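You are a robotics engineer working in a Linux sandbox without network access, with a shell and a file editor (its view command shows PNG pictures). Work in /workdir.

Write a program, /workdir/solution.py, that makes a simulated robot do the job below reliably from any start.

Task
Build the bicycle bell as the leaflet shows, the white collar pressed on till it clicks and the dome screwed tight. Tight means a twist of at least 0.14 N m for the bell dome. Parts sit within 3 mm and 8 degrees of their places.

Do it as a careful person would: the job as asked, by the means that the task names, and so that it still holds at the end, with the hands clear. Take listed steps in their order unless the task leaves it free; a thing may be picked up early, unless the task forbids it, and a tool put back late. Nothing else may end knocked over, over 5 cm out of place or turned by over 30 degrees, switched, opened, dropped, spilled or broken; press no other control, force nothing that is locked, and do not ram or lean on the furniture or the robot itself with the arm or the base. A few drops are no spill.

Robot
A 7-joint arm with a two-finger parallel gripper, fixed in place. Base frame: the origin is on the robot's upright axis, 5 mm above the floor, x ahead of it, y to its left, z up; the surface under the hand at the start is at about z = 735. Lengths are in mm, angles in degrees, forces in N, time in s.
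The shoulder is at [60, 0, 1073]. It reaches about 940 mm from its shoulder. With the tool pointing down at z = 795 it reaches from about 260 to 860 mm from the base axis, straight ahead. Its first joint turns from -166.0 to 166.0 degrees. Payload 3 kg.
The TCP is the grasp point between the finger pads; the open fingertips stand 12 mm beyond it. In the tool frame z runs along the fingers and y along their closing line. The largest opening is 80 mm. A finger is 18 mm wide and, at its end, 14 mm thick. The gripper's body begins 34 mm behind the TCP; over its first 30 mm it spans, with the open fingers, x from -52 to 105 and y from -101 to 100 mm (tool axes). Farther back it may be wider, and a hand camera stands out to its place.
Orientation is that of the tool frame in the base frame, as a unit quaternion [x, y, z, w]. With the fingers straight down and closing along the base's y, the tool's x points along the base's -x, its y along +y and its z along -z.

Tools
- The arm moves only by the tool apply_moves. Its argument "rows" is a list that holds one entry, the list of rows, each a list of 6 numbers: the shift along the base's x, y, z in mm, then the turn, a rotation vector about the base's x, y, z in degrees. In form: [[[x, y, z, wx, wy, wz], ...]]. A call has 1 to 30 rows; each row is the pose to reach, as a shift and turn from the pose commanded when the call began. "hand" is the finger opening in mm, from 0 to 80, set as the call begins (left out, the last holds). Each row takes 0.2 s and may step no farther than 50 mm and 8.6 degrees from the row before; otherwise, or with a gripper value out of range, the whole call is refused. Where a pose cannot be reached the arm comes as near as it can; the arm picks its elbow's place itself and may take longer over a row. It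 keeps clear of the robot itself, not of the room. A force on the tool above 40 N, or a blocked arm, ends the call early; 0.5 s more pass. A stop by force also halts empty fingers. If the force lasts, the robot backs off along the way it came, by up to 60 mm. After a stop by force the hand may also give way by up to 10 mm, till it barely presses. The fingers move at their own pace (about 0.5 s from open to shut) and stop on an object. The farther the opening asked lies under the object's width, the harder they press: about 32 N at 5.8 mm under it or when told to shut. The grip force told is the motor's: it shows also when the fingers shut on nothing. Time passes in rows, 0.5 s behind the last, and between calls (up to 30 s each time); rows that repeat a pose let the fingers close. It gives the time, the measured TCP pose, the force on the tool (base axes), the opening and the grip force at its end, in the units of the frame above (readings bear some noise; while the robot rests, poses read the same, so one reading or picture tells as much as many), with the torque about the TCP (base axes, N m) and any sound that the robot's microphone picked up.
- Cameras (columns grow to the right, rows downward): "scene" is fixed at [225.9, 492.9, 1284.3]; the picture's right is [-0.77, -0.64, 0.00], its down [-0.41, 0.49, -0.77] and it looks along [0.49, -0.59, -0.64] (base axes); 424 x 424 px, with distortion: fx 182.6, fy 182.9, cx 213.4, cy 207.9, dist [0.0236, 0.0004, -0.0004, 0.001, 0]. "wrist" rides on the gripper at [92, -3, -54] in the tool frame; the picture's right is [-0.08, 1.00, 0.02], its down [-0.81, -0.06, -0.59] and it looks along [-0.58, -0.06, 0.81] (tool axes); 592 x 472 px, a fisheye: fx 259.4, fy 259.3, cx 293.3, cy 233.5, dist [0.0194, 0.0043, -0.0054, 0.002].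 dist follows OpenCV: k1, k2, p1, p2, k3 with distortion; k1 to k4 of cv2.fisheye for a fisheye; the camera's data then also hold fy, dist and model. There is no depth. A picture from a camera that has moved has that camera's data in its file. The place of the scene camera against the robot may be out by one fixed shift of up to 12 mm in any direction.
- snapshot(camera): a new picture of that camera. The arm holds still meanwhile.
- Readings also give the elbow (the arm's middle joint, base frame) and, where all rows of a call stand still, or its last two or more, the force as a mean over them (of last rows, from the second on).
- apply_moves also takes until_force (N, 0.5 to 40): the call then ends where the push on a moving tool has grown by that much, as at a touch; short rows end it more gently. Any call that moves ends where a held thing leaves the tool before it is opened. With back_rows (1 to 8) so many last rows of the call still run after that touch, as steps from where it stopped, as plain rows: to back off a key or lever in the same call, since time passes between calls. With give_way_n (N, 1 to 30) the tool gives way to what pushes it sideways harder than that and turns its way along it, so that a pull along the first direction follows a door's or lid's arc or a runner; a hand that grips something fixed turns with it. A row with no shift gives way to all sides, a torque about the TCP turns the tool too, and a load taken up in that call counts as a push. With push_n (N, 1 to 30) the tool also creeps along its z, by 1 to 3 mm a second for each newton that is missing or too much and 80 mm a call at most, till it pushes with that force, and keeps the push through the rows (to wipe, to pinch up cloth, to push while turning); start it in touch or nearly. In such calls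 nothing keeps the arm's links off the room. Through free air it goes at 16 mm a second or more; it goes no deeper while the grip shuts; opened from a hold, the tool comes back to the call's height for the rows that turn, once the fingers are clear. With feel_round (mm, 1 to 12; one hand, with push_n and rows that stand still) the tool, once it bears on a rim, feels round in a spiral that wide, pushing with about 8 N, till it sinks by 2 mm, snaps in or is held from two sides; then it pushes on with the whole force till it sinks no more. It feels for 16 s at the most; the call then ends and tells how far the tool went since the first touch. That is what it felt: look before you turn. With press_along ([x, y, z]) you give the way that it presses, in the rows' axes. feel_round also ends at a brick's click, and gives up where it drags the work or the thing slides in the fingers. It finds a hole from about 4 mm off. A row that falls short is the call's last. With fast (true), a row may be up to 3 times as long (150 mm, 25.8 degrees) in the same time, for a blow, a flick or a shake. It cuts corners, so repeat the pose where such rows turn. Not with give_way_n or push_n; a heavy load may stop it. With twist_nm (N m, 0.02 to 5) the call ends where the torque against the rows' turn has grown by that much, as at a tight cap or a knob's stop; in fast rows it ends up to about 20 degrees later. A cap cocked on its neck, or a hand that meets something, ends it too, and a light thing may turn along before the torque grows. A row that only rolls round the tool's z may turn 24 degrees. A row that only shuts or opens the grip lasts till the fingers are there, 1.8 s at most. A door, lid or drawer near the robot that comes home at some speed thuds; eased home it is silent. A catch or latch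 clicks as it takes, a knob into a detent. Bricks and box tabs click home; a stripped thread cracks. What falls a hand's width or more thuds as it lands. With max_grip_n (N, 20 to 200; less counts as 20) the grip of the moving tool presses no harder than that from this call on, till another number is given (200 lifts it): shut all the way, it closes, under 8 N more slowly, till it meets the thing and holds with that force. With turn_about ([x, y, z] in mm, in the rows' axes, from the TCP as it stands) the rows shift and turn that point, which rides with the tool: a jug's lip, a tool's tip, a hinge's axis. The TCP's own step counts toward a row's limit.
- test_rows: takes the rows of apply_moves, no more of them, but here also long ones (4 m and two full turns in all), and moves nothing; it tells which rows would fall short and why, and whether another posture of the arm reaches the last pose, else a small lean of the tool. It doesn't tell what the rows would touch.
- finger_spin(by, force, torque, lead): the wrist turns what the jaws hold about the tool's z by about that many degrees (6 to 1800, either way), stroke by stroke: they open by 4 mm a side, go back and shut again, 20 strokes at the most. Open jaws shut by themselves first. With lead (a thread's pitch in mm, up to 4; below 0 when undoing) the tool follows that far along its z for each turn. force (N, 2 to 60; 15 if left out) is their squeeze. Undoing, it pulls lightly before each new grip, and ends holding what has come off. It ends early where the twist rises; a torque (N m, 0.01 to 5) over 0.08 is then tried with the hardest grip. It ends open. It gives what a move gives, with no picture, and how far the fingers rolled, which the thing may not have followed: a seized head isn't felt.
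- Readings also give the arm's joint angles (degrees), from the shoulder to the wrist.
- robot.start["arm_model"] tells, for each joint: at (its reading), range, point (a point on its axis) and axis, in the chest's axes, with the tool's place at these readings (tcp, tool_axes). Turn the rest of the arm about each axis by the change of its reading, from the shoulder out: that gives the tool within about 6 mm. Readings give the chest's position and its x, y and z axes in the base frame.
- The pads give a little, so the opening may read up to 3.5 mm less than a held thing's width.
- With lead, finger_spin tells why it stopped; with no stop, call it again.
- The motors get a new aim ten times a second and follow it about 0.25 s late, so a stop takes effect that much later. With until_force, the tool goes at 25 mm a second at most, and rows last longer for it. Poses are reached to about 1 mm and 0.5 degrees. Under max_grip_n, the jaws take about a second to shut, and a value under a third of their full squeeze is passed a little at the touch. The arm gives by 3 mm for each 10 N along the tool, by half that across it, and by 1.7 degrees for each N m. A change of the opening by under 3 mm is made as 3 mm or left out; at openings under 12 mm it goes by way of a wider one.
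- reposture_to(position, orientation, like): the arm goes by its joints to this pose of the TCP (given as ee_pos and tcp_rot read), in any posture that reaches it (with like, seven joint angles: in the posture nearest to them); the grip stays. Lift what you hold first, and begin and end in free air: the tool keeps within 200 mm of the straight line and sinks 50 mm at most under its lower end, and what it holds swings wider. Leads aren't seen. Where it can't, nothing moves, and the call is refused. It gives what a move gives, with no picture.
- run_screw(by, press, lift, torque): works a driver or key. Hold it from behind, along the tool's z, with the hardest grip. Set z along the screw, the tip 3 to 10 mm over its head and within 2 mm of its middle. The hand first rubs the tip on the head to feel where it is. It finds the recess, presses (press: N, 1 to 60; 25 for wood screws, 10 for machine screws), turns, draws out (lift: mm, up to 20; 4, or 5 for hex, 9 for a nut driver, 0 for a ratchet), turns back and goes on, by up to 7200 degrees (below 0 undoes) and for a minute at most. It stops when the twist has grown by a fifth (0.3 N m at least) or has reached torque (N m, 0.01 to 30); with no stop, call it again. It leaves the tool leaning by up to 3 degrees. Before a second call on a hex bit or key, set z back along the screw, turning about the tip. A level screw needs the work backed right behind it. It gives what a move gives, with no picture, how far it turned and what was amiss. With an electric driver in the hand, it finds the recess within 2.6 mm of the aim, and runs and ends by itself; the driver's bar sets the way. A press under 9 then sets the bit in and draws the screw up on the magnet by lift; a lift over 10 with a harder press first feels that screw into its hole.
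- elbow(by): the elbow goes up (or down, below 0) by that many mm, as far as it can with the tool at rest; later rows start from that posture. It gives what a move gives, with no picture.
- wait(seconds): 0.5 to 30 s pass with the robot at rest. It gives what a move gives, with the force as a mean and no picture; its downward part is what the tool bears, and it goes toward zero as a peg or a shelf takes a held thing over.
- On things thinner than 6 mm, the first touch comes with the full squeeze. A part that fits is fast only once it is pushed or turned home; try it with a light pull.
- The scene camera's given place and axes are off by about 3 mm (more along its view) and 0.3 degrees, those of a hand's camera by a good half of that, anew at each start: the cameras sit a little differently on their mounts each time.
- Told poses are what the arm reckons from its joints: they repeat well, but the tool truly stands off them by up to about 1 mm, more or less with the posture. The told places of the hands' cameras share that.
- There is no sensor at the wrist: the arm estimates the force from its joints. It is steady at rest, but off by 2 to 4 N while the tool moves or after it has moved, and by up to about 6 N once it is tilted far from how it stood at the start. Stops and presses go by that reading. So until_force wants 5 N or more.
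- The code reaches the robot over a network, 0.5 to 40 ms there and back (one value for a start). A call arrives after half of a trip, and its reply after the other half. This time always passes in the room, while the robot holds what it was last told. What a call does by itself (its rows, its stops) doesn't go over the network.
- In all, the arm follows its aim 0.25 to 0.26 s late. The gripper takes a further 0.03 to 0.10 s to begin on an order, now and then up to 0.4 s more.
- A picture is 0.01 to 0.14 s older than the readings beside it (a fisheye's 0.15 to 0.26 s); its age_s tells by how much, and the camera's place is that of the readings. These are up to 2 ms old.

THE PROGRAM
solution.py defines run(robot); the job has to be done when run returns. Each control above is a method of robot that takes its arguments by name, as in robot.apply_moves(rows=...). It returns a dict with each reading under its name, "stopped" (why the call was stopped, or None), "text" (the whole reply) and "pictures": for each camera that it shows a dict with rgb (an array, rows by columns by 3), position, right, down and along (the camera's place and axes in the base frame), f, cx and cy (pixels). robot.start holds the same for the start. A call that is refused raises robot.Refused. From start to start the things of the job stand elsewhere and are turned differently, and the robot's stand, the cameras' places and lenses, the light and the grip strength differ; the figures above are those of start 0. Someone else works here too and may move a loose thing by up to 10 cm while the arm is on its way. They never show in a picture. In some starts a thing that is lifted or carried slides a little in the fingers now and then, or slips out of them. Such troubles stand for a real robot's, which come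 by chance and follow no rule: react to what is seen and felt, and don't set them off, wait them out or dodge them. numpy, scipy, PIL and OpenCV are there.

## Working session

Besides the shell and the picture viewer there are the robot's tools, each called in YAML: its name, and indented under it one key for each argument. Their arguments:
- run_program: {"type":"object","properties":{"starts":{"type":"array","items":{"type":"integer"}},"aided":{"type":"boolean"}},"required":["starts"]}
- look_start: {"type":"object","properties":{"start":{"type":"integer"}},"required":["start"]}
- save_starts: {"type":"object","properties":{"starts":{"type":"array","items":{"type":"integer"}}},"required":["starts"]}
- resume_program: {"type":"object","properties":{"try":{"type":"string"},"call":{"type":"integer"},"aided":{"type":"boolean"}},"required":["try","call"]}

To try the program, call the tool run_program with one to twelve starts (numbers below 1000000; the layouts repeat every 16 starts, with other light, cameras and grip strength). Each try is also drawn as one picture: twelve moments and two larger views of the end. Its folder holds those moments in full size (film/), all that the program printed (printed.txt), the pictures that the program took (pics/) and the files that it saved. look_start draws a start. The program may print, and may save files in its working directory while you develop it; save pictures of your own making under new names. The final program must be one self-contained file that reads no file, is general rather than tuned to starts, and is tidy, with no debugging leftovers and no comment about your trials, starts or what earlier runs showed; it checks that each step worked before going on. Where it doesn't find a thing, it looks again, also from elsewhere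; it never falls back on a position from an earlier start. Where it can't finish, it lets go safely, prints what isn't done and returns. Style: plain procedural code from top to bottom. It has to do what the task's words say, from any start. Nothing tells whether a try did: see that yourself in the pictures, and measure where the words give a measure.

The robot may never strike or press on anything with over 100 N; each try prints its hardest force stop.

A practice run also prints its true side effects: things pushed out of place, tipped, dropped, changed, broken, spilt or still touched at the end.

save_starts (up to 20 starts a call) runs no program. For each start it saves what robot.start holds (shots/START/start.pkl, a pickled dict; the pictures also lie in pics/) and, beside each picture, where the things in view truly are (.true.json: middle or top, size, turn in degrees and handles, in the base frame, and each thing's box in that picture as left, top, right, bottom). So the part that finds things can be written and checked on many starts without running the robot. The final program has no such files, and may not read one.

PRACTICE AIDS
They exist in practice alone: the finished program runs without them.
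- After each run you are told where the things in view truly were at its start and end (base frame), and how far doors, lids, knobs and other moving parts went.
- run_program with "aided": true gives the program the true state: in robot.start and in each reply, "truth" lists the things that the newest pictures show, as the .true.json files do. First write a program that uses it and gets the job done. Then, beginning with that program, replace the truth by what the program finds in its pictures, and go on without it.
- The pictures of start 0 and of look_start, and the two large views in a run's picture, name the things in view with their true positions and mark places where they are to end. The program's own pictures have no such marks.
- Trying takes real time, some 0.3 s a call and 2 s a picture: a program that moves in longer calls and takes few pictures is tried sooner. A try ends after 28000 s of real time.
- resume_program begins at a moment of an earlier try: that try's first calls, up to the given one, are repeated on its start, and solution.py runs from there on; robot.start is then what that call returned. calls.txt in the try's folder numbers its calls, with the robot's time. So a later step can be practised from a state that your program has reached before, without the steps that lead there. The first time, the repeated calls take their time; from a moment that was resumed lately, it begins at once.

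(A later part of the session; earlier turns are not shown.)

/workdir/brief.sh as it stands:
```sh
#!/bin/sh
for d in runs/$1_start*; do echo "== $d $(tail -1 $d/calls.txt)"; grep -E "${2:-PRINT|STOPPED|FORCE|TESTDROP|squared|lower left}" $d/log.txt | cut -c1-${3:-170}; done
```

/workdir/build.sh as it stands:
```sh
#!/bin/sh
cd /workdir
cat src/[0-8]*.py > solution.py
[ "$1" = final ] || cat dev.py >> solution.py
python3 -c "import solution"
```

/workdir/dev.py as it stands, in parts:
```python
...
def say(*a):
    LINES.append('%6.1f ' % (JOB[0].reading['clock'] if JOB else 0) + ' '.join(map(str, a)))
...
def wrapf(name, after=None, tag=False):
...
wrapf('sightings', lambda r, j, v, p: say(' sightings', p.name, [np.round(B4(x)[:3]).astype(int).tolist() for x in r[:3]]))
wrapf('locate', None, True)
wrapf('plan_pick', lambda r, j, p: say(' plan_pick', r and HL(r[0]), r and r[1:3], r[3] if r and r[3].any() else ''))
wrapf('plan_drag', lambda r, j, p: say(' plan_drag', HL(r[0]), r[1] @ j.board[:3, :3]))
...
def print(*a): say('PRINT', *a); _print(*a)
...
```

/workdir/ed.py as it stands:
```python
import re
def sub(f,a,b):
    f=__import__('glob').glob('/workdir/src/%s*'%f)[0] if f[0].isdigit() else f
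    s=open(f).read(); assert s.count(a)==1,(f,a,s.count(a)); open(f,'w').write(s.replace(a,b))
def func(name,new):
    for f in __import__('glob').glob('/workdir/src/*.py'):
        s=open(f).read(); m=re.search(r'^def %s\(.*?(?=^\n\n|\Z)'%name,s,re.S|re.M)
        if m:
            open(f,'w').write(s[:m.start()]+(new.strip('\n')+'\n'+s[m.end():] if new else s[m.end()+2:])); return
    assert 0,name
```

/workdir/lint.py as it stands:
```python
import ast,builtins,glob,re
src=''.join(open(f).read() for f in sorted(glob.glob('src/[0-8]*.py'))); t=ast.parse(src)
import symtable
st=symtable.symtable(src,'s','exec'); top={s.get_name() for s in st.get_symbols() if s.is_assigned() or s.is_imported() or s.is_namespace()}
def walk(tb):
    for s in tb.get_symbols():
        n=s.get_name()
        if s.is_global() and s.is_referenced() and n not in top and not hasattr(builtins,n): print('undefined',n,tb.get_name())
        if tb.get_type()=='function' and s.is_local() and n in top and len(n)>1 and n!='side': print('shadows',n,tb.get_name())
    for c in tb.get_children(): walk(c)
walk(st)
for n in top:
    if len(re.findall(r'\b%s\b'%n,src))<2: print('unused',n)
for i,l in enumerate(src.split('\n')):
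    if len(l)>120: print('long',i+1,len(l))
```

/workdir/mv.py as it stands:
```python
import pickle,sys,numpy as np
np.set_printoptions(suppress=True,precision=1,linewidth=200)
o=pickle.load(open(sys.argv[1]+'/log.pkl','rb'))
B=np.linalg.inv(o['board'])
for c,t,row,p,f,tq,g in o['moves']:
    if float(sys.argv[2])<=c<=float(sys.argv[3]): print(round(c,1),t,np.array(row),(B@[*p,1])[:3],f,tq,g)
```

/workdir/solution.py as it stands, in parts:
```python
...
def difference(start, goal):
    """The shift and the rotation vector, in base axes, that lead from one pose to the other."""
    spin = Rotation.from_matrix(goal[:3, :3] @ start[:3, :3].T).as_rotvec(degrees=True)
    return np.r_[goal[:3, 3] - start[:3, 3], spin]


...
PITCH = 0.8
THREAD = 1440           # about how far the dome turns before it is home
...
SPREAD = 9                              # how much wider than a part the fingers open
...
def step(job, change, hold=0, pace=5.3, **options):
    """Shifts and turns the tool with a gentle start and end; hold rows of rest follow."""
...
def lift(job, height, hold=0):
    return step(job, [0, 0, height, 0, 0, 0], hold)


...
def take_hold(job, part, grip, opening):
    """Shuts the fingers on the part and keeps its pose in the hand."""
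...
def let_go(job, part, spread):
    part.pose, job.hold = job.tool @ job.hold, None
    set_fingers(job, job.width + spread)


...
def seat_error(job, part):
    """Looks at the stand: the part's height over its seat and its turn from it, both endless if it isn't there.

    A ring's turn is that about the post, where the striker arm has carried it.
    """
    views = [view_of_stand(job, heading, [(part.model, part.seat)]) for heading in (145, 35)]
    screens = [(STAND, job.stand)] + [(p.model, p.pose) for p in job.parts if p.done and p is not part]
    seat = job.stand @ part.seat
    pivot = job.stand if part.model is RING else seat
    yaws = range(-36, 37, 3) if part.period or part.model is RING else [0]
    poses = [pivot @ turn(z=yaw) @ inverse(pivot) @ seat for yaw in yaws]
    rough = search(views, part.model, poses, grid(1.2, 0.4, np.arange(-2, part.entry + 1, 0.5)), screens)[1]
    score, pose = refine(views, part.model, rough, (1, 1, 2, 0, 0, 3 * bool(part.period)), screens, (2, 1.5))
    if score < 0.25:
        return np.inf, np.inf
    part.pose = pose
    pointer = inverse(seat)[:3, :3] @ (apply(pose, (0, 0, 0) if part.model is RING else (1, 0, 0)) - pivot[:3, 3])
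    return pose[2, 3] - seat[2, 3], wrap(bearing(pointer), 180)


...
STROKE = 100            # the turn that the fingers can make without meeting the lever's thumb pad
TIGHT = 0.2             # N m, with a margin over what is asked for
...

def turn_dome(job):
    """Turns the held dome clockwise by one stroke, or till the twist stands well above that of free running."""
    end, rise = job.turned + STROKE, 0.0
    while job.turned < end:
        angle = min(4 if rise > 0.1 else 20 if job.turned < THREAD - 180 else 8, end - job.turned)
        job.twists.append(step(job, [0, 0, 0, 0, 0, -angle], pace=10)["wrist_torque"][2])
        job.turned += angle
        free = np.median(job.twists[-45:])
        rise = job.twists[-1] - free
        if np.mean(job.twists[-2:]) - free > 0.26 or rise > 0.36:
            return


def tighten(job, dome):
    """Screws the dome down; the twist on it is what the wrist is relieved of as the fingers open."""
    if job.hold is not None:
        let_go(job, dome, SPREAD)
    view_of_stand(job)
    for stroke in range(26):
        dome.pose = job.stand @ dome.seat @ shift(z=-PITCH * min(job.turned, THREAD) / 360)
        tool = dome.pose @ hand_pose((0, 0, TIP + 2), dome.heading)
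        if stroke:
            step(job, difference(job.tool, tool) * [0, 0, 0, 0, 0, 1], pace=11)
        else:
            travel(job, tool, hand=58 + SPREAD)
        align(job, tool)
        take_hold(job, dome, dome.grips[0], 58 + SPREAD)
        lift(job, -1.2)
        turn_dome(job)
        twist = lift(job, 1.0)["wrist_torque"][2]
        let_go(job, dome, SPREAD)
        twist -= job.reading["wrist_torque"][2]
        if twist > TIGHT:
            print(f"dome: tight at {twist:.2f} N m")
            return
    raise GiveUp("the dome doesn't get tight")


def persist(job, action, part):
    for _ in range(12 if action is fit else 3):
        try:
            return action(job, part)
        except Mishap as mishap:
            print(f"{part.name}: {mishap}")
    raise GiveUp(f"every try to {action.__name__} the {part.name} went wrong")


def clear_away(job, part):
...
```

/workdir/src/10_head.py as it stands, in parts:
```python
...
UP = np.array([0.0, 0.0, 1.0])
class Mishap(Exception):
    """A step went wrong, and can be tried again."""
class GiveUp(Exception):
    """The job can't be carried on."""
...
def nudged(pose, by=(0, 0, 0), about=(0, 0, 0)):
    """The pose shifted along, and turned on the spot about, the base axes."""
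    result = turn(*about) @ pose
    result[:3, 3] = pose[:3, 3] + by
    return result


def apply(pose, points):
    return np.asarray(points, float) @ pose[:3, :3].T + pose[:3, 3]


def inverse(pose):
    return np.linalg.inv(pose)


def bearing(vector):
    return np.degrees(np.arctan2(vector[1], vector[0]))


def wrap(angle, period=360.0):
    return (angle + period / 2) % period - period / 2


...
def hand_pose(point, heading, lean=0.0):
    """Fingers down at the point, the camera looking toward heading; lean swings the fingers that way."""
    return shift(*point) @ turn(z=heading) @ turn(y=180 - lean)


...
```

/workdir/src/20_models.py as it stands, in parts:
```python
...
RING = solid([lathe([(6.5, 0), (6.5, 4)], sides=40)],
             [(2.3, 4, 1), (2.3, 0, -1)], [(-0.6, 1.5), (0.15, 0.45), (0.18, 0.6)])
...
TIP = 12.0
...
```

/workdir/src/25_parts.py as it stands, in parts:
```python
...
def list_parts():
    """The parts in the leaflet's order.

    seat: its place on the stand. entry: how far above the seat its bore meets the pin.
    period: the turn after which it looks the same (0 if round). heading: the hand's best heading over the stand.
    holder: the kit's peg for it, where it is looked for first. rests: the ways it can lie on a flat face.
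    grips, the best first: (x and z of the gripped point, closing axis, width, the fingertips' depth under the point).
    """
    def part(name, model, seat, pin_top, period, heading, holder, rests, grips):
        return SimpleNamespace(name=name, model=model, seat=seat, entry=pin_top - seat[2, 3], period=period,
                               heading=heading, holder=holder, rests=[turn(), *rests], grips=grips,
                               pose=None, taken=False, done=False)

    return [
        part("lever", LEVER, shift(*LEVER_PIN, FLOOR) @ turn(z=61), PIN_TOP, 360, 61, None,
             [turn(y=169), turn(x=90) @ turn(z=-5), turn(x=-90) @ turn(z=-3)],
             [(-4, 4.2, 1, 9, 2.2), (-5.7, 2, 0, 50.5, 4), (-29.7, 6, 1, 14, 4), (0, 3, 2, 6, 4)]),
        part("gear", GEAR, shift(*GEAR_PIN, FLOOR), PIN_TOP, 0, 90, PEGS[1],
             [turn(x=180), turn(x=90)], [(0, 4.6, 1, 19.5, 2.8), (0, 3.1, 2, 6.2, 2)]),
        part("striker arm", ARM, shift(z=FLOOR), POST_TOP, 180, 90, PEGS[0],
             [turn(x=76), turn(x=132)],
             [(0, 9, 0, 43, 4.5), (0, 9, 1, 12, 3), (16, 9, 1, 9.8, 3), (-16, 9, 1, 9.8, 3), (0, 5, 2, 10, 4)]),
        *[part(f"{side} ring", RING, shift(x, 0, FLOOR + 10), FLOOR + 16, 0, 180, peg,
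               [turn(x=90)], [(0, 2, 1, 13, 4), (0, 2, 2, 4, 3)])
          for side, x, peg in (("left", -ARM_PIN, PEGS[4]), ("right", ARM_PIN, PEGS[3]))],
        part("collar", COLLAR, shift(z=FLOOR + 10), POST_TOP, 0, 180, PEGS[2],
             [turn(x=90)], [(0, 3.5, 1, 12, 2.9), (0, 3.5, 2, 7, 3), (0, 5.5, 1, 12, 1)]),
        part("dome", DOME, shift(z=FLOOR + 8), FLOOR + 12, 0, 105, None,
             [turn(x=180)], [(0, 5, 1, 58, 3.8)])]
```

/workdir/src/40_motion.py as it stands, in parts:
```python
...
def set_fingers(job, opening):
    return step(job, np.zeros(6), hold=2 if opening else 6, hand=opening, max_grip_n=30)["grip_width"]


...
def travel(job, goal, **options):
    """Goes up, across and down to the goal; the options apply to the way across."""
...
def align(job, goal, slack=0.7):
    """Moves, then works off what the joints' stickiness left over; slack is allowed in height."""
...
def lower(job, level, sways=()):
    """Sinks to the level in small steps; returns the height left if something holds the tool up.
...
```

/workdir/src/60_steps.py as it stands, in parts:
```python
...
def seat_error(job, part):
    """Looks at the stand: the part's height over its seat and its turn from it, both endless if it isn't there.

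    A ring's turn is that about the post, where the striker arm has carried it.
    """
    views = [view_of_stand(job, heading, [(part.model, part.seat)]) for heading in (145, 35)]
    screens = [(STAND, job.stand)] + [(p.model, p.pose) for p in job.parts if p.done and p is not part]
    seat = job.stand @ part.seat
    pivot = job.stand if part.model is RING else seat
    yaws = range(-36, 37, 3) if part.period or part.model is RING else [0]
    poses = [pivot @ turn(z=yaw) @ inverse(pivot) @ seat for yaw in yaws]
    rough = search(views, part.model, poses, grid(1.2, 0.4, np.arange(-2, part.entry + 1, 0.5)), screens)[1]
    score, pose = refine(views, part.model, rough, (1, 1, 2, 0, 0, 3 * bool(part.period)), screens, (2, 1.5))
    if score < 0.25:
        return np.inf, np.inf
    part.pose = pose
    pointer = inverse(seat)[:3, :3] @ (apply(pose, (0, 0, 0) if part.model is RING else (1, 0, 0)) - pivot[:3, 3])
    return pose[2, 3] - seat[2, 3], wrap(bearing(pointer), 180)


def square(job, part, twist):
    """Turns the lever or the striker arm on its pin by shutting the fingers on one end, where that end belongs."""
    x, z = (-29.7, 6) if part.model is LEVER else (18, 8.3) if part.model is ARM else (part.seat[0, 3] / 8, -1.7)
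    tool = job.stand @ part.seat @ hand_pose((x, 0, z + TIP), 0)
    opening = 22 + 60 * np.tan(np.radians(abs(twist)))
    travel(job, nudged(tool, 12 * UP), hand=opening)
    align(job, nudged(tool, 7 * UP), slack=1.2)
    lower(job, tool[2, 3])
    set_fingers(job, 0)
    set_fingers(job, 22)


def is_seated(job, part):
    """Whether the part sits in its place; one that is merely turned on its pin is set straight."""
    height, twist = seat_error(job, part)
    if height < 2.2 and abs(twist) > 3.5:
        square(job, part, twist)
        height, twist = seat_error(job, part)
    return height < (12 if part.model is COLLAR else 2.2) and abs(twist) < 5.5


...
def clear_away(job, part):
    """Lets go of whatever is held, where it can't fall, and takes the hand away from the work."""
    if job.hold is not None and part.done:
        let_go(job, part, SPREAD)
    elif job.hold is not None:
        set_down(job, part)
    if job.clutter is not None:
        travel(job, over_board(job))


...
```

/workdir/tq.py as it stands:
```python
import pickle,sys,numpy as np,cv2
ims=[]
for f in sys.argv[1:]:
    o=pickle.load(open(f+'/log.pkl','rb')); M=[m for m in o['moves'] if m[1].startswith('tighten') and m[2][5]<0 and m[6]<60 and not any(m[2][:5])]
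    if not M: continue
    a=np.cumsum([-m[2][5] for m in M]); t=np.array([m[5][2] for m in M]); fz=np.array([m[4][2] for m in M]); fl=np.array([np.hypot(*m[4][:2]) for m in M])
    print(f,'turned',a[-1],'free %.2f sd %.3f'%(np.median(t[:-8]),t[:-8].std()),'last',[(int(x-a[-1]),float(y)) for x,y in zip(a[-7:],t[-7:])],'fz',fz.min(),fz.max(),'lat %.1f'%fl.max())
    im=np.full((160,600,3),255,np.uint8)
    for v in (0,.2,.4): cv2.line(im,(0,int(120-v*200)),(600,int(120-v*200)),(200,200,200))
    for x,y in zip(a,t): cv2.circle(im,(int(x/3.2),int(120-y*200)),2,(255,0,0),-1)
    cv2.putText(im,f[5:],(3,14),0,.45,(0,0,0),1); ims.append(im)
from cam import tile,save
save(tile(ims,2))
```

```bash
cd /workdir && cat > e2.py <<'E'
from ed import *
sub('60','''    pointer = inverse(seat)[:3, :3] @ (apply(pose, (0, 0, 0) if part.model is RING else (1, 0, 0)) - pivot[:3, 3])
    return pose[2, 3] - seat[2, 3], wrap(bearing(pointer), 180)
''','''    pointer = pose[:, 3] - pivot[:, 3] if part.model is RING else pose[:, 0]
    return pose[2, 3] - seat[2, 3], wrap(bearing(pointer) - bearing(seat[:, 0]), 180)
''')
func('square','''
def square(job, part, twist):
    """Turns the lever or the striker arm on its pin by shutting the fingers on one end, where that end belongs."""
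    tool = job.stand @ part.seat @ hand_pose(np.add(part.end, TIP * UP), 0)
    travel(job, nudged(tool, 12 * UP), hand=min(22 + 1.1 * abs(twist), 60))
    align(job, nudged(tool, 7 * UP), slack=1.2)
    if lower(job, tool[2, 3]):
        raise Mishap("the fingers met something on the way down")
    set_fingers(job, 0)
    set_fingers(job, 22)
''')
sub('60','if height < 2.2 and abs(twist) > 3.5:','if part.end and height < 2.2 and abs(twist) > 3.5:')
sub('25','''    def part(name, model, seat, pin_top, period, heading, holder, rests, grips):''','''    def part(name, model, seat, pin_top, period, heading, holder, rests, grips, end=None):''')
sub('25','grips=grips,\n','grips=grips, end=end,\n')
sub('25','''the fingertips' depth under the point).
''','''the fingertips' depth under the point).
    end: where it is pinched to turn it straight, if it can swing round.
''')
sub('25','(0, 3, 2, 6, 4)]),','(0, 3, 2, 6, 4)], (-29.7, 0, 6)),')
sub('25','(0, 5, 2, 10, 4)]),','(0, 5, 2, 10, 4)],\n             (18, 0, 8.3)),')
sub('25','(0, 2, 2, 4, 3)])','(0, 2, 2, 4, 3)], (x / 8, 0, -1))')
func('persist','''
def loosen(job):
    """Opens fingers that have shut on something they weren't meant to carry."""
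    if job.hold is None and job.reading["grasp_force"] > 5:
        set_fingers(job, min(job.reading["grip_width"] + 6, 80))


def persist(job, action, part):
    for _ in range(12 if action is fit else 4):
        try:
            loosen(job)
            return action(job, part)
        except Mishap as mishap:
            print(f"{part.name}: {mishap}")
    raise GiveUp(f"every try to {action.__name__} the {part.name} went wrong")
''')
sub('60','''takes the hand away from the work."""
''','''takes the hand away from the work."""
    loosen(job)
''')
E
python3 e2.py && ./build.sh && python3 lint.py | grep -v shadows; python3 tq.py runs/023_start4; python3 mv.py runs/023_start4 1325 1352 | cut -c1-150
```

```text
unused run
runs/023_start4 turned 1440.0 free 0.12 sd 0.088 last [(-40, 0.06), (-32, 0.24), (-28, 0.2), (-20, 0.13), (-12, 0.19), (-4, 0.29), (0, 0.5)] fz 0.9 5.3 lat 5.0
1325.3 tighten dome [ 0.  0.  0.  0.  0. -8.] [-1.2 15.8 81.5] [1.1, 0.8, 3.1] [-0.05, 0.12, 0.02] 57.0
1326.0 tighten dome [ 0.  0.  0.  0.  0. -8.] [-1.1 15.8 81.5] [0.0, -0.2, 2.7] [0.08, 0.18, 0.16] 57.0
1326.7 tighten dome [ 0.  0.  0.  0.  0. -8.] [-1.  15.8 81.5] [2.0, -0.5, 3.5] [-0.01, 0.12, 0.2] 57.0
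1327.4 tighten dome [ 0.  0.  0.  0.  0. -8.] [-0.9 15.7 81.4] [3.0, -1.2, 2.1] [0.28, 0.41, 0.1] 57.0
1328.1 tighten dome [ 0.  0.  0.  0.  0. -8.] [-0.8 15.8 81.5] [1.9, -2.7, 1.8] [0.23, 0.22, 0.2] 57.0
1328.8 tighten dome [ 0.  0.  0.  0.  0. -8.] [-0.7 15.7 81.5] [1.5, -1.3, 3.4] [0.01, 0.08, 0.06] 57.0
1329.5 tighten dome [ 0.  0.  0.  0.  0. -8.] [-0.6 15.6 81.5] [2.9, -1.8, 2.7] [0.13, 0.15, 0.01] 57.0
1330.2 tighten dome [ 0.  0.  0.  0.  0. -8.] [-0.5 15.5 81.5] [2.7, -0.8, 3.1] [0.02, 0.18, -0.05] 57.0
1330.9 tighten dome [ 0.  0.  0.  0.  0. -8.] [-0.5 15.4 81.4] [2.4, -1.4, 2.4] [-0.03, 0.26, 0.02] 57.0
1331.6 tighten dome [ 0.  0.  0.  0.  0. -8.] [-0.4 15.3 81.4] [0.4, -2.7, 2.9] [-0.1, 0.26, 0.19] 57.0
1332.3 tighten dome [ 0.  0.  0.  0.  0. -8.] [-0.4 15.2 81.5] [0.7, -2.9, 4.1] [-0.13, 0.5, 0.13] 57.0
1333.0 tighten dome [ 0.  0.  0.  0.  0. -8.] [-0.4 15.1 81.5] [1.1, -3.2, 3.1] [0.01, 0.19, 0.17] 57.0
1333.8 tighten dome [ 0.  0.  0.  0.  0. -4.] [-0.4 15.  81.5] [0.6, -4.8, 3.9] [0.06, 0.13, 0.06] 57.0
1334.5 tighten dome [0. 0. 1. 0. 0. 0.] [-0.4 15.  81.5] [-0.2, -3.4, 2.3] [0.04, 0.12, 0.04] 57.0
1335.8 tighten dome [0. 0. 0. 0. 0. 0.] [-1.6 15.  81.1] [0.9, -1.3, 0.1] [0.17, 0.09, 0.03] 67.1
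1338.3 tighten dome [  0.   -0.    0.   -0.   -0.  100.1] [-1.5 15.7 81.4] [-0.4, -0.1, -1.0] [0.19, -0.07, 0.19] 67.1
1339.8 tighten dome [-0.5 -0.3 -0.1 -0.1 -0.2 -0.3] [-0.9 14.7 80.9] [-0.9, -0.3, 0.4] [0.19, -0.09, 0.2] 67.1
1341.1 tighten dome [0.4 0.2 0.3 0.1 0.4 0.2] [-0.9 14.9 80.9] [0.2, 0.5, -0.4] [0.07, 0.06, 0.22] 67.1
1342.4 tighten dome [ 0.2  0.2  0.3 -0.1 -0.2  0.2] [-1.4 15.4 81.3] [0.6, 0.2, -0.4] [0.13, 0.17, 0.12] 67.1
1344.7 tighten dome [0. 0. 0. 0. 0. 0.] [-1.7 15.1 81.3] [0.7, -0.3, -0.2] [0.18, 0.23, 0.17] 56.8
1345.4 tighten dome [ 0.   0.  -1.2  0.   0.   0. ] [-1.7 15.1 81.2] [0.2, -0.7, 1.9] [0.2, 0.25, 0.17] 56.8
1346.1 tighten dome [ 0.  0.  0.  0.  0. -8.] [-1.6 15.2 81.2] [-0.2, -0.1, 1.8] [0.24, 0.22, 0.24] 56.8
1346.8 tighten dome [ 0.  0.  0.  0.  0. -4.] [-1.6 15.2 81.2] [0.7, -0.2, 1.3] [0.3, 0.31, 0.2] 56.8
1347.5 tighten dome [ 0.  0.  0.  0.  0. -8.] [-1.5 15.1 81.2] [0.4, 0.0, 1.1] [-0.04, 0.12, 0.13] 56.8
1348.2 tighten dome [ 0.  0.  0.  0.  0. -8.] [-1.4 15.1 81.2] [-0.4, -0.1, 2.9] [-0.01, 0.06, 0.19] 56.8
1348.9 tighten dome [ 0.  0.  0.  0.  0. -8.] [-1.4 15.1 81.2] [0.5, 0.1, 2.5] [0.05, 0.33, 0.29] 56.8
1349.6 tighten dome [ 0.  0.  0.  0.  0. -4.] [-1.3 15.  81.1] [2.1, -0.9, 3.8] [-0.01, 0.43, 0.5] 56.6
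1350.3 tighten dome [0. 0. 1. 0. 0. 0.] [-1.3 15.  81.1] [3.0, -0.3, 1.8] [-0.04, 0.42, 0.46] 56.6
1351.7 tighten dome [0. 0. 0. 0. 0. 0.] [-1.3 15.  81.2] [1.1, -0.7, 1.3] [0.16, 0.28, -0.06] 66.6
```

run_program:
  starts: [3,6,1,5]
  aided: true

```text
start 3: the program ran to its end; ended at 717 s after 478 calls; force stops 0; side effects: none; picture: runs/024_start3/film.png
truly, at the start (base frame, mm): thumb lever middle [564.0, 549.0, 764.0], turned -128.0 degrees; gear wheel middle [673.0, 505.0, 762.0], turned -85.0 degrees; striker arm middle [665.0, 567.0, 767.0], turned 156.0 degrees; bell dome middle [654.0, 207.0, 761.0], turned 152.0 degrees
truly, at the end (base frame, mm): thumb lever middle [631.0, 412.0, 818.0], turned -81.0 degrees; bell dome middle [645.0, 396.0, 830.0], turned 56.0 degrees; bell stand middle [645.0, 396.0, 793.0], turned -83.0 degrees; bell kit board middle [636.0, 395.0, 761.0], turned -83.0 degrees; bell leaflet middle [873.0, 423.0, 870.0], turned -82.0 degrees
dome: tight at 0.28 N m
The bell is built.

start 6: the program ran to its end; ended at 893 s after 645 calls; force stops 0; side effects: none; picture: runs/024_start6/film.png
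truly, at the start (base frame, mm): thumb lever middle [574.0, 458.0, 762.0], turned 116.0 degrees; gear wheel middle [704.0, 436.0, 760.0], turned 103.0 degrees; striker arm middle [692.0, 497.0, 765.0], turned -178.0 degrees; striker ring middle [644.0, 207.0, 760.0], turned 90.0 degrees; striker ring middle [655.0, 152.0, 760.0], turned 83.0 degrees; retaining collar middle [745.0, 235.0, 762.0], turned 12.0 degrees; bell dome middle [805.0, 139.0, 759.0], turned -148.0 degrees; folded blue t-shirt middle [701.0, -149.0, 788.0], turned -78.0 degrees; folded blue t-shirt middle [702.0, -148.0, 767.0], turned -77.0 degrees; folded blue t-shirt middle [707.0, -155.0, 746.0], turned -80.0 degrees
truly, at the end (base frame, mm): thumb lever middle [672.0, 341.0, 816.0], turned -79.0 degrees; bell dome middle [687.0, 326.0, 826.0], turned -132.0 degrees; bell stand middle [687.0, 326.0, 792.0], turned -78.0 degrees; bell kit board middle [677.0, 323.0, 760.0], turned -78.0 degrees; bell leaflet middle [901.0, 413.0, 869.0], turned -79.0 degrees
dome: tight at 0.39 N m
The bell is built.

start 1: the program ran to its end; ended at 897 s after 634 calls; force stops 0; side effects: none; picture: runs/024_start1/film.png
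truly, at the start (base frame, mm): thumb lever middle [575.0, 387.0, 761.0], turned 171.0 degrees; gear wheel middle [692.0, 403.0, 759.0], turned -40.0 degrees; striker arm middle [650.0, 450.0, 764.0], turned 146.0 degrees; bell dome middle [840.0, 155.0, 758.0], turned 160.0 degrees
truly, at the end (base frame, mm): thumb lever middle [711.0, 304.0, 815.0], turned -50.0 degrees; bell dome middle [731.0, 298.0, 825.0], turned -124.0 degrees; bell stand middle [731.0, 298.0, 790.0], turned -49.0 degrees; bell kit board middle [724.0, 291.0, 758.0], turned -49.0 degrees; bell leaflet middle [896.0, 456.0, 867.0], turned -48.0 degrees
dome: tight at 0.51 N m
The bell is built.

start 5: the program ran to its end; ended at 871 s after 625 calls; force stops 0; side effects: none; picture: runs/024_start5/film.png
truly, at the start (base frame, mm): thumb lever middle [425.0, 595.0, 760.0], turned -90.0 degrees; gear wheel middle [538.0, 627.0, 758.0], turned -31.0 degrees; striker arm middle [493.0, 672.0, 763.0], turned 163.0 degrees; bell dome middle [697.0, 421.0, 757.0], turned -159.0 degrees
truly, at the end (base frame, mm): thumb lever middle [563.0, 529.0, 814.0], turned -46.0 degrees; bell dome middle [583.0, 524.0, 824.0], turned -119.0 degrees; bell stand middle [583.0, 524.0, 789.0], turned -46.0 degrees; bell kit board middle [576.0, 517.0, 758.0], turned -45.0 degrees; bell leaflet middle [743.0, 682.0, 866.0], turned -45.0 degrees
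dome: tight at 0.46 N m
The bell is built.
```

```bash
cd /workdir && python3 tq.py runs/024_start*; python3 mv.py runs/024_start3 696 716 | cut -c1-150; ./brief.sh 024 "PRINT|STOPPED|FORCE|squared|lower left|seat" 130
```

```text
runs/024_start1 turned 1440.0 free -0.11 sd 0.075 last [(-40, -0.18), (-32, -0.12), (-24, 0.0), (-16, -0.06), (-8, 0.14), (-4, 0.14), (0, 0.56)] fz -1.1 3.8 lat 5.6
runs/024_start3 turned 400.0 free -0.17 sd 0.078 last [(-116, -0.11), (-100, -0.07), (-80, -0.1), (-60, -0.21), (-40, -0.1), (-20, -0.19), (0, -0.07)] fz 2.3 5.3 lat 3.5
runs/024_start5 turned 1440.0 free 0.03 sd 0.059 last [(-32, 0.07), (-24, 0.11), (-16, 0.21), (-12, 0.17), (-8, 0.23), (-4, 0.26), (0, 0.48)] fz -1.7 4.0 lat 5.4
runs/024_start6 turned 1444.0 free 0.04 sd 0.116 last [(-44, 0.13), (-36, -0.09), (-28, 0.01), (-20, 0.13), (-12, 0.36), (-8, 0.35), (0, 0.5)] fz 0.4 4.8 lat 8.4
696.6 tighten dome [-0.   0.2 -0.6 -0.2 -0.2 -0. ] [-0.9 10.2 84.2] [0.8, 0.5, 1.3] [0.13, -0.01, -0.3] 66.7
698.0 tighten dome [-0.  -0.4 -0.4  0.1  0.1 -0. ] [-0.9  9.9 83. ] [1.0, -0.9, 0.2] [0.23, 0.04, -0.11] 66.7
699.3 tighten dome [ 0.2 -0.4  0.6  0.1  0.1 -0. ] [ 0.1 10.7 84.1] [0.0, 0.6, 0.1] [0.01, -0.05, -0.21] 66.7
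700.6 tighten dome [-0.5  0.4 -0.3  0.1  0.1 -0. ] [-0.3  9.5 83.3] [0.0, -0.2, 0.0] [0.21, 0.1, -0.11] 66.7
702.0 tighten dome [ 0.4  0.1  0.3 -0.2 -0.1  0.1] [-0.3  9.5 83.3] [0.1, -0.2, 0.0] [0.22, 0.09, -0.11] 66.7
704.3 tighten dome [0. 0. 0. 0. 0. 0.] [-0.4  9.9 84.5] [-1.4, -1.6, 2.3] [0.36, -0.06, -0.18] 56.8
705.1 tighten dome [ 0.   0.  -1.2  0.   0.   0. ] [-0.4  9.9 84.5] [-2.0, -2.1, 4.1] [0.34, -0.05, -0.17] 56.8
706.0 tighten dome [  0.   0.   0.   0.   0. -20.] [-0.6  9.9 84.5] [-0.6, -3.0, 4.1] [0.26, -0.13, -0.1] 56.8
706.9 tighten dome [  0.   0.   0.   0.   0. -20.] [-0.8  9.9 84.4] [-3.2, -0.1, 5.0] [0.24, -0.23, -0.21] 56.8
707.9 tighten dome [  0.   0.   0.   0.   0. -20.] [-0.9  9.8 84.6] [-2.1, -0.8, 5.2] [0.14, -0.03, -0.1] 56.8
708.8 tighten dome [  0.   0.   0.   0.   0. -20.] [-1.  10.  84.6] [-3.0, -1.1, 4.8] [0.12, -0.01, -0.19] 56.8
709.8 tighten dome [  0.   0.   0.   0.   0. -20.] [-1.  10.2 84.5] [-2.4, 0.1, 3.9] [-0.05, -0.13, -0.07] 56.8
710.5 tighten dome [0. 0. 1. 0. 0. 0.] [-1.  10.2 84.5] [0.9, 2.9, 1.2] [-0.06, -0.13, -0.07] 56.8
711.8 tighten dome [0. 0. 0. 0. 0. 0.] [-0.8 10.1 84.1] [-1.4, 1.3, -1.8] [0.0, -0.18, -0.35] 66.7
713.2 survey [ 0.   0.  32.8  0.   0.   0. ] [ -0.4  10.2 116.6] [-0.6, 0.3, -3.3] [0.11, -0.12, -0.15] 66.7
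== runs/024_start1 634 896.9 s apply_moves
 122.9 seat lever 0.47 [-0.85  0.37] #13 [([-19.8, -2.4, 67.6], -1, 0)]
 186.2 seat gear 0.79 [0.07 0.  ] #19 [([-1.1, 23.7, 64.6], -9, 0)]
 261.3 seat striker arm 0.59 [-0.66  0.3 ] #25 [([-0.8, 8.9, 69.6], 180, 0)]
 329.8 seat left ring 0.60 [-0.9  -1.08] #31 [([105.8, -56.1, 11.6], 18, 0), ([-17.8, 9.1, 72.6], 13, 1)]
 343.6 seat striker arm 0.53 [-0.66  0.72] #33 [([-0.8, 8.9, 69.6], 180, 1)]
 412.7 seat right ring 0.62 [-0.39 -0.41] #39 [([15.5, 9.3, 73.6], 29, 0), ([-17.8, 9.1, 73.6], 13, 0)]
 481.0  lower left 0.9 [0.9, 0.7, -0.2] place collar
 493.7 seat collar 0.75 [1.04 0.  ] #45 [([-1.5, 9.5, 76.6], 22, 0)]
 539.7 seat right ring 0.59 [-0.27  0.16] #48 [([15.5, 9.3, 73.6], 29, 0), ([-17.8, 9.1, 73.6], 13, 0)]
 553.5 seat lever 0.45 [-0.67 -3.01] #50 [([-19.2, -1.6, 67.6], -1, 0)]
 642.1 seat dome 0.74 [-1.13  0.  ] #57 [([-0.8, 8.9, 80.6], -75, 0)]
 893.9 PRINT dome: tight at 0.51 N m
 893.9 PRINT The bell is built.
== runs/024_start3 478 717.1 s apply_moves
 112.2 seat lever 0.46 [-0.66  2.75] #13 [([-18.1, -1.0, 68.6], 2, 0)]
 189.1 seat gear 0.80 [-0.46  0.  ] #19 [([0.0, 24.0, 65.6], -16, 0)]
 268.4 seat striker arm 0.58 [-0.42 -1.99] #25 [([-0.7, 10.0, 70.6], 178, 0)]
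 332.5 seat left ring 0.52 [-0.02 -0.11] #31 [([106.3, -54.4, 12.6], 174, 0), ([-16.7, 10.9, 74.6], -150, 1)]
 346.3 seat striker arm 0.57 [-1.62 -2.08] #33 [([-0.7, 10.0, 70.6], 178, 1)]
 411.8 seat right ring 0.63 [-0.44  0.67] #39 [([14.4, 10.2, 74.6], -178, 0), ([-16.8, 9.9, 74.6], -150, 0)]
 478.7  lower left 1.1 [0.1, -0.7, 1.9] place collar
 491.5 seat collar 0.74 [1.11 0.  ] #45 [([-0.7, 10.0, 77.6], 93, 0)]
 537.7 seat right ring 0.59 [-0.12  0.46] #48 [([14.6, 11.2, 74.6], -178, 0), ([-16.7, 10.9, 74.6], -150, 0)]
 551.6 seat lever 0.45 [-0.72  3.4 ] #50 [([-18.1, -1.0, 68.6], 2, 0)]
 639.3 seat dome 0.79 [-0.43  0.  ] #57 [([-0.7, 10.0, 81.6], -180, 0)]
 711.8 PRINT dome: tight at 0.28 N m
 711.8 PRINT The bell is built.
== runs/024_start5 625 870.8 s apply_moves
 107.9 seat lever 0.46 [-0.72 -0.57] #13 [([-16.9, -1.9, 67.6], -1, 0)]
 176.3 seat gear 0.75 [0.14 0.  ] #19 [([1.3, 23.7, 64.6], -3, 0)]
 254.7 seat striker arm 0.52 [-0.16  0.12] #25 [([1.4, 9.5, 69.6], -180, 0)]
 320.8 seat left ring 0.57 [-0.78  0.68] #31 [([107.2, -55.4, 11.6], -178, 0), ([-15.6, 9.4, 72.6], 9, 3)]
 334.5 seat striker arm 0.48 [-0.61  0.45] #33 [([1.4, 9.5, 69.6], -180, 3)]
 399.1 seat right ring 0.68 [-0.57 -1.11] #39 [([16.9, 9.6, 73.6], -174, 0), ([-15.6, 9.4, 73.6], 9, 0)]
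 462.2  lower left 1.3 [-1.0, 1.4, 3.9] place collar
 474.8 seat collar 0.71 [1.86 0.  ] #45 [([1.4, 9.5, 76.6], 95, 0)]
 517.7 seat right ring 0.65 [-0.82 -0.72] #48 [([16.9, 9.6, 73.6], -174, 0), ([-15.6, 9.4, 73.6], 9, 0)]
 531.3 seat lever 0.39 [-0.87 -0.29] #50 [([-16.9, -1.9, 67.6], -1, 0)]
 598.9 seat dome 0.71 [-0.93  0.  ] #57 [([1.4, 9.5, 80.6], -74, 0)]
 867.7 PRINT dome: tight at 0.46 N m
 867.7 PRINT The bell is built.
== runs/024_start6 645 893.1 s apply_moves
 111.5 seat lever 0.52 [-0.35 -0.02] #13 [([-18.1, -2.2, 67.5], -1, 0)]
 182.2 seat gear 0.76 [-0.05 -0.  ] #19 [([-0.6, 23.8, 64.5], 163, 0)]
 265.7 seat striker arm 0.57 [-0.18 -0.51] #25 [([-0.4, 9.5, 69.5], 178, 0)]
 328.8 seat left ring 0.64 [-0.53 -1.02] #31 [([106.8, -55.2, 11.5], 168, 0), ([-16.7, 9.8, 73.5], 172, 2)]
 342.4 seat striker arm 0.53 [-0.26 -0.09] #33 [([-0.4, 9.5, 70.5], 178, 2)]
 402.4 seat right ring 0.63 [-0.28  1.73] #39 [([15.1, 10.4, 73.5], 179, 0), ([-16.7, 9.8, 73.5], 172, 0)]
 466.0  lower left 0.5 [-1.3, -1.3, 0.4] place collar
 478.6 seat collar 0.69 [1.16 0.  ] #45 [([-0.4, 9.5, 76.5], 101, 0)]
 521.6 seat right ring 0.60 [0.22 2.64] #48 [([15.1, 10.4, 73.5], 179, 0), ([-16.5, 10.7, 73.5], 172, 0)]
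 535.2 seat lever 0.43 [-0.85 -2.63] #50 [([-18.1, -2.2, 67.5], -1, 0)]
 611.5 seat dome 0.73 [-1.23  0.  ] #57 [([-0.4, 9.5, 81.5], -54, 0)]
 890.1 PRINT dome: tight at 0.39 N m
 890.1 PRINT The bell is built.
```

View /workdir/my/a.png

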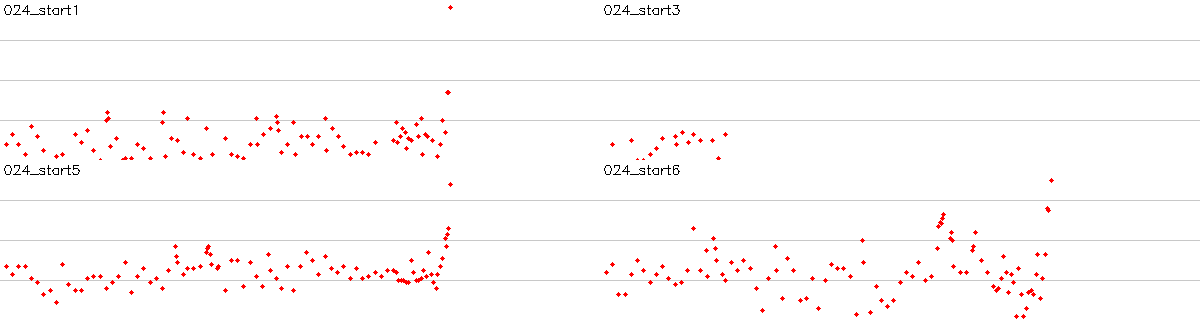

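```bash
cd /workdir && cat > e3.py <<'E'
from ed import *
func('turn_dome','''
def turn_dome(job, warily):
    """Turns the held dome clockwise by one stroke; True if the twist rose well above that of free running first."""
    end, rise = job.turned + STROKE, 0.0
    while job.turned < end:
        angle = min(2 if warily or rise > 0.12 else 20 if job.turned < THREAD - 180 else 6, end - job.turned)
        job.twists.append(step(job, [0, 0, 0, 0, 0, -angle], pace=10)["wrist_torque"][2])
        job.turned += angle
        free = np.median(job.twists)
        rise = job.twists[-1] - free
        if np.mean(job.twists[-2:]) - free > 0.28 or rise > 0.36:
            return True
    return False
''')
func('tighten','''
def tighten(job, dome):
    """Screws the dome down, till it is seen to be home and resists a fresh grip at once.

    The twist on it is what the wrist is relieved of as the fingers open.
    """
    if job.hold is not None:
        let_go(job, dome, SPREAD)
    resisted = False
    for stroke in range(26):
        if resisted or stroke % 5 == 0:
            height = seat_error(job, dome)[0]
            if np.isinf(height):
                raise Mishap("it can't be made out on the post")
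            tool = dome.pose @ hand_pose((0, 0, TIP + 2.5), dome.heading)
            travel(job, tool, hand=58 + SPREAD)
        else:
            tool = nudged(tool, -PITCH * STROKE / 360 * UP)
            step(job, difference(job.tool, tool) * [0, 0, 0, 0, 0, 1], pace=11)
        align(job, tool)
        take_hold(job, dome, dome.grips[0], 58 + SPREAD)
        lift(job, -1.2)
        start, again = job.turned, resisted
        resisted = turn_dome(job, again)
        twist = lift(job, 1.0)["wrist_torque"][2]
        let_go(job, dome, SPREAD)
        twist -= job.reading["wrist_torque"][2]
        if resisted and again and job.turned - start <= 12 and twist > TIGHT:
            if height > -2.2:
                raise GiveUp("the dome jams before it is down")
            print(f"dome: tight at {twist:.2f} N m")
            return
    raise GiveUp("the dome doesn't get tight")
''')
sub('60','np.arange(-2, part.entry + 1, 0.5)','np.arange(-5, part.entry + 1, 0.5)')
sub('dev.py',"wrapf('locate', None, True)","wrapf('locate', None, True)\nwrapf('turn_dome', lambda r, j, w: r and say('resisted', j.turned, j.twists[-5:], np.median(j.twists)))")
E
python3 e3.py && ./build.sh && python3 lint.py | grep -v shadows; echo "DROP_P = 0.3" >> solution.py
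```

```text
unused run
```

run_program:
  starts: [8,9,10,12]
  aided: true

```text
start 8: the program ran to its end; ended at 967 s after 690 calls; force stops 0; side effects: none; picture: runs/025_start8/film.png
truly, at the start (base frame, mm): thumb lever middle [425.0, 560.0, 761.0], turned 39.0 degrees; gear wheel middle [537.0, 580.0, 759.0], turned -49.0 degrees; striker arm middle [493.0, 626.0, 764.0], turned 54.0 degrees; bell dome middle [695.0, 348.0, 758.0], turned -15.0 degrees; bell stand middle [581.0, 477.0, 791.0], turned -46.0 degrees; bell kit board middle [574.0, 470.0, 759.0], turned -46.0 degrees
truly, at the end (base frame, mm): thumb lever middle [561.0, 482.0, 815.0], turned -49.0 degrees; bell dome middle [582.0, 477.0, 825.0], turned -56.0 degrees; bell stand middle [582.0, 477.0, 791.0], turned -46.0 degrees; bell kit board middle [574.0, 470.0, 759.0], turned -46.0 degrees; bell leaflet middle [780.0, 603.0, 868.0], turned -47.0 degrees
dome: it left the fingers
dome: tight at 0.45 N m
The bell is built.

start 9: the program ran to its end; ended at 721 s after 399 calls; force stops 0; side effects: none; picture: runs/025_start9/film.png
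truly, at the start (base frame, mm): thumb lever middle [336.0, 609.0, 775.0], turned -87.0 degrees; gear wheel middle [446.0, 647.0, 773.0], turned 152.0 degrees; striker arm middle [399.0, 689.0, 778.0], turned -152.0 degrees; striker ring middle [533.0, 427.0, 773.0], turned -37.0 degrees; striker ring middle [575.0, 389.0, 773.0], turned -43.0 degrees; retaining collar middle [598.0, 510.0, 774.0], turned 48.0 degrees; bell dome middle [624.0, 411.0, 772.0], turned 141.0 degrees; folded blue t-shirt middle [790.0, 174.0, 801.0], turned -42.0 degrees; folded blue t-shirt middle [790.0, 175.0, 779.0], turned -41.0 degrees; folded blue t-shirt middle [798.0, 173.0, 759.0], turned -43.0 degrees
truly, at the end (base frame, mm): thumb lever middle [476.0, 551.0, 829.0], turned -43.0 degrees; gear wheel middle [452.0, 637.0, 766.0], turned 151.0 degrees; striker arm middle [399.0, 689.0, 778.0], turned -152.0 degrees; striker ring middle [533.0, 427.0, 773.0], turned -37.0 degrees; striker ring middle [575.0, 389.0, 773.0], turned -43.0 degrees; retaining collar middle [598.0, 510.0, 774.0], turned 48.0 degrees; bell dome middle [624.0, 411.0, 772.0], turned 141.0 degrees; bell stand middle [497.0, 547.0, 804.0], turned -42.0 degrees; bell kit board middle [490.0, 539.0, 772.0], turned -42.0 degrees; bell leaflet middle [639.0, 727.0, 881.0], turned -42.0 degrees
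gear: it left the fingers
gear: it isn't where it was a moment ago
gear: it isn't where it was a moment ago
gear: it isn't where it was a moment ago
gear: it isn't where it was a moment ago
gear: it isn't where it was a moment ago
gear: it isn't where it was a moment ago
gear: it isn't where it was a moment ago
gear: it isn't where it was a moment ago
gear: it isn't where it was a moment ago
gear: it isn't where it was a moment ago
gear: it isn't where it was a moment ago
Stopped: every try to fit the gear went wrong. Not done: fit gear, fit striker arm, fit left ring, fit right ring, fit collar, press collar, straighten right ring, straighten lever, fit dome, tighten dome

start 10: the program ran to its end; ended at 1094 s after 747 calls; force stops 0; side effects: none; picture: runs/025_start10/film.png
truly, at the start (base frame, mm): thumb lever middle [732.0, 195.0, 776.0], turned 85.0 degrees; striker arm middle [827.0, 201.0, 779.0], turned 27.0 degrees; bell dome middle [767.0, -113.0, 773.0], turned 138.0 degrees
truly, at the end (base frame, mm): thumb lever middle [744.0, 65.0, 830.0], turned -102.0 degrees; bell dome middle [752.0, 46.0, 840.0], turned 161.0 degrees; bell stand middle [752.0, 46.0, 805.0], turned -103.0 degrees; bell kit board middle [742.0, 48.0, 773.0], turned -103.0 degrees; bell leaflet middle [970.0, -3.0, 882.0], turned -103.0 degrees
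lever: it left the fingers
collar: it left the fingers
dome: tight at 0.32 N m
The bell is built.

start 12: the program ran to its end; ended at 379 s after 220 calls; force stops 0; side effects: none; picture: runs/025_start12/film.png
truly, at the start (base frame, mm): thumb lever middle [705.0, 260.0, 774.0], turned -64.0 degrees; gear wheel middle [790.0, 196.0, 772.0], turned -99.0 degrees; striker arm middle [802.0, 258.0, 777.0], turned -64.0 degrees; striker ring middle [644.0, 10.0, 772.0], turned 78.0 degrees; striker ring middle [632.0, -45.0, 772.0], turned -113.0 degrees; bell dome middle [751.0, -137.0, 772.0], turned -165.0 degrees; bell stand middle [729.0, 102.0, 804.0], turned -102.0 degrees; bell kit board middle [719.0, 104.0, 772.0], turned -102.0 degrees
truly, at the end (base frame, mm): thumb lever middle [722.0, 122.0, 828.0], turned -106.0 degrees; gear wheel middle [743.0, 99.0, 825.0], turned -115.0 degrees; striker arm middle [729.0, 102.0, 830.0], turned -101.0 degrees; striker ring middle [644.0, 10.0, 772.0], turned 78.0 degrees; striker ring middle [704.0, 72.0, 782.0], turned -108.0 degrees; retaining collar middle [748.0, -4.0, 774.0], turned -12.0 degrees; bell dome middle [751.0, -137.0, 772.0], turned -165.0 degrees; bell stand middle [729.0, 102.0, 804.0], turned -102.0 degrees; bell kit board middle [719.0, 104.0, 772.0], turned -102.0 degrees; bell leaflet middle [949.0, 56.0, 881.0], turned -102.0 degrees
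left ring: it left the fingers
Stopped: the left ring lies where the hand can't get at it. Not done: fit left ring, fit right ring, fit collar, press collar, straighten right ring, straighten lever, fit dome, tighten dome
```

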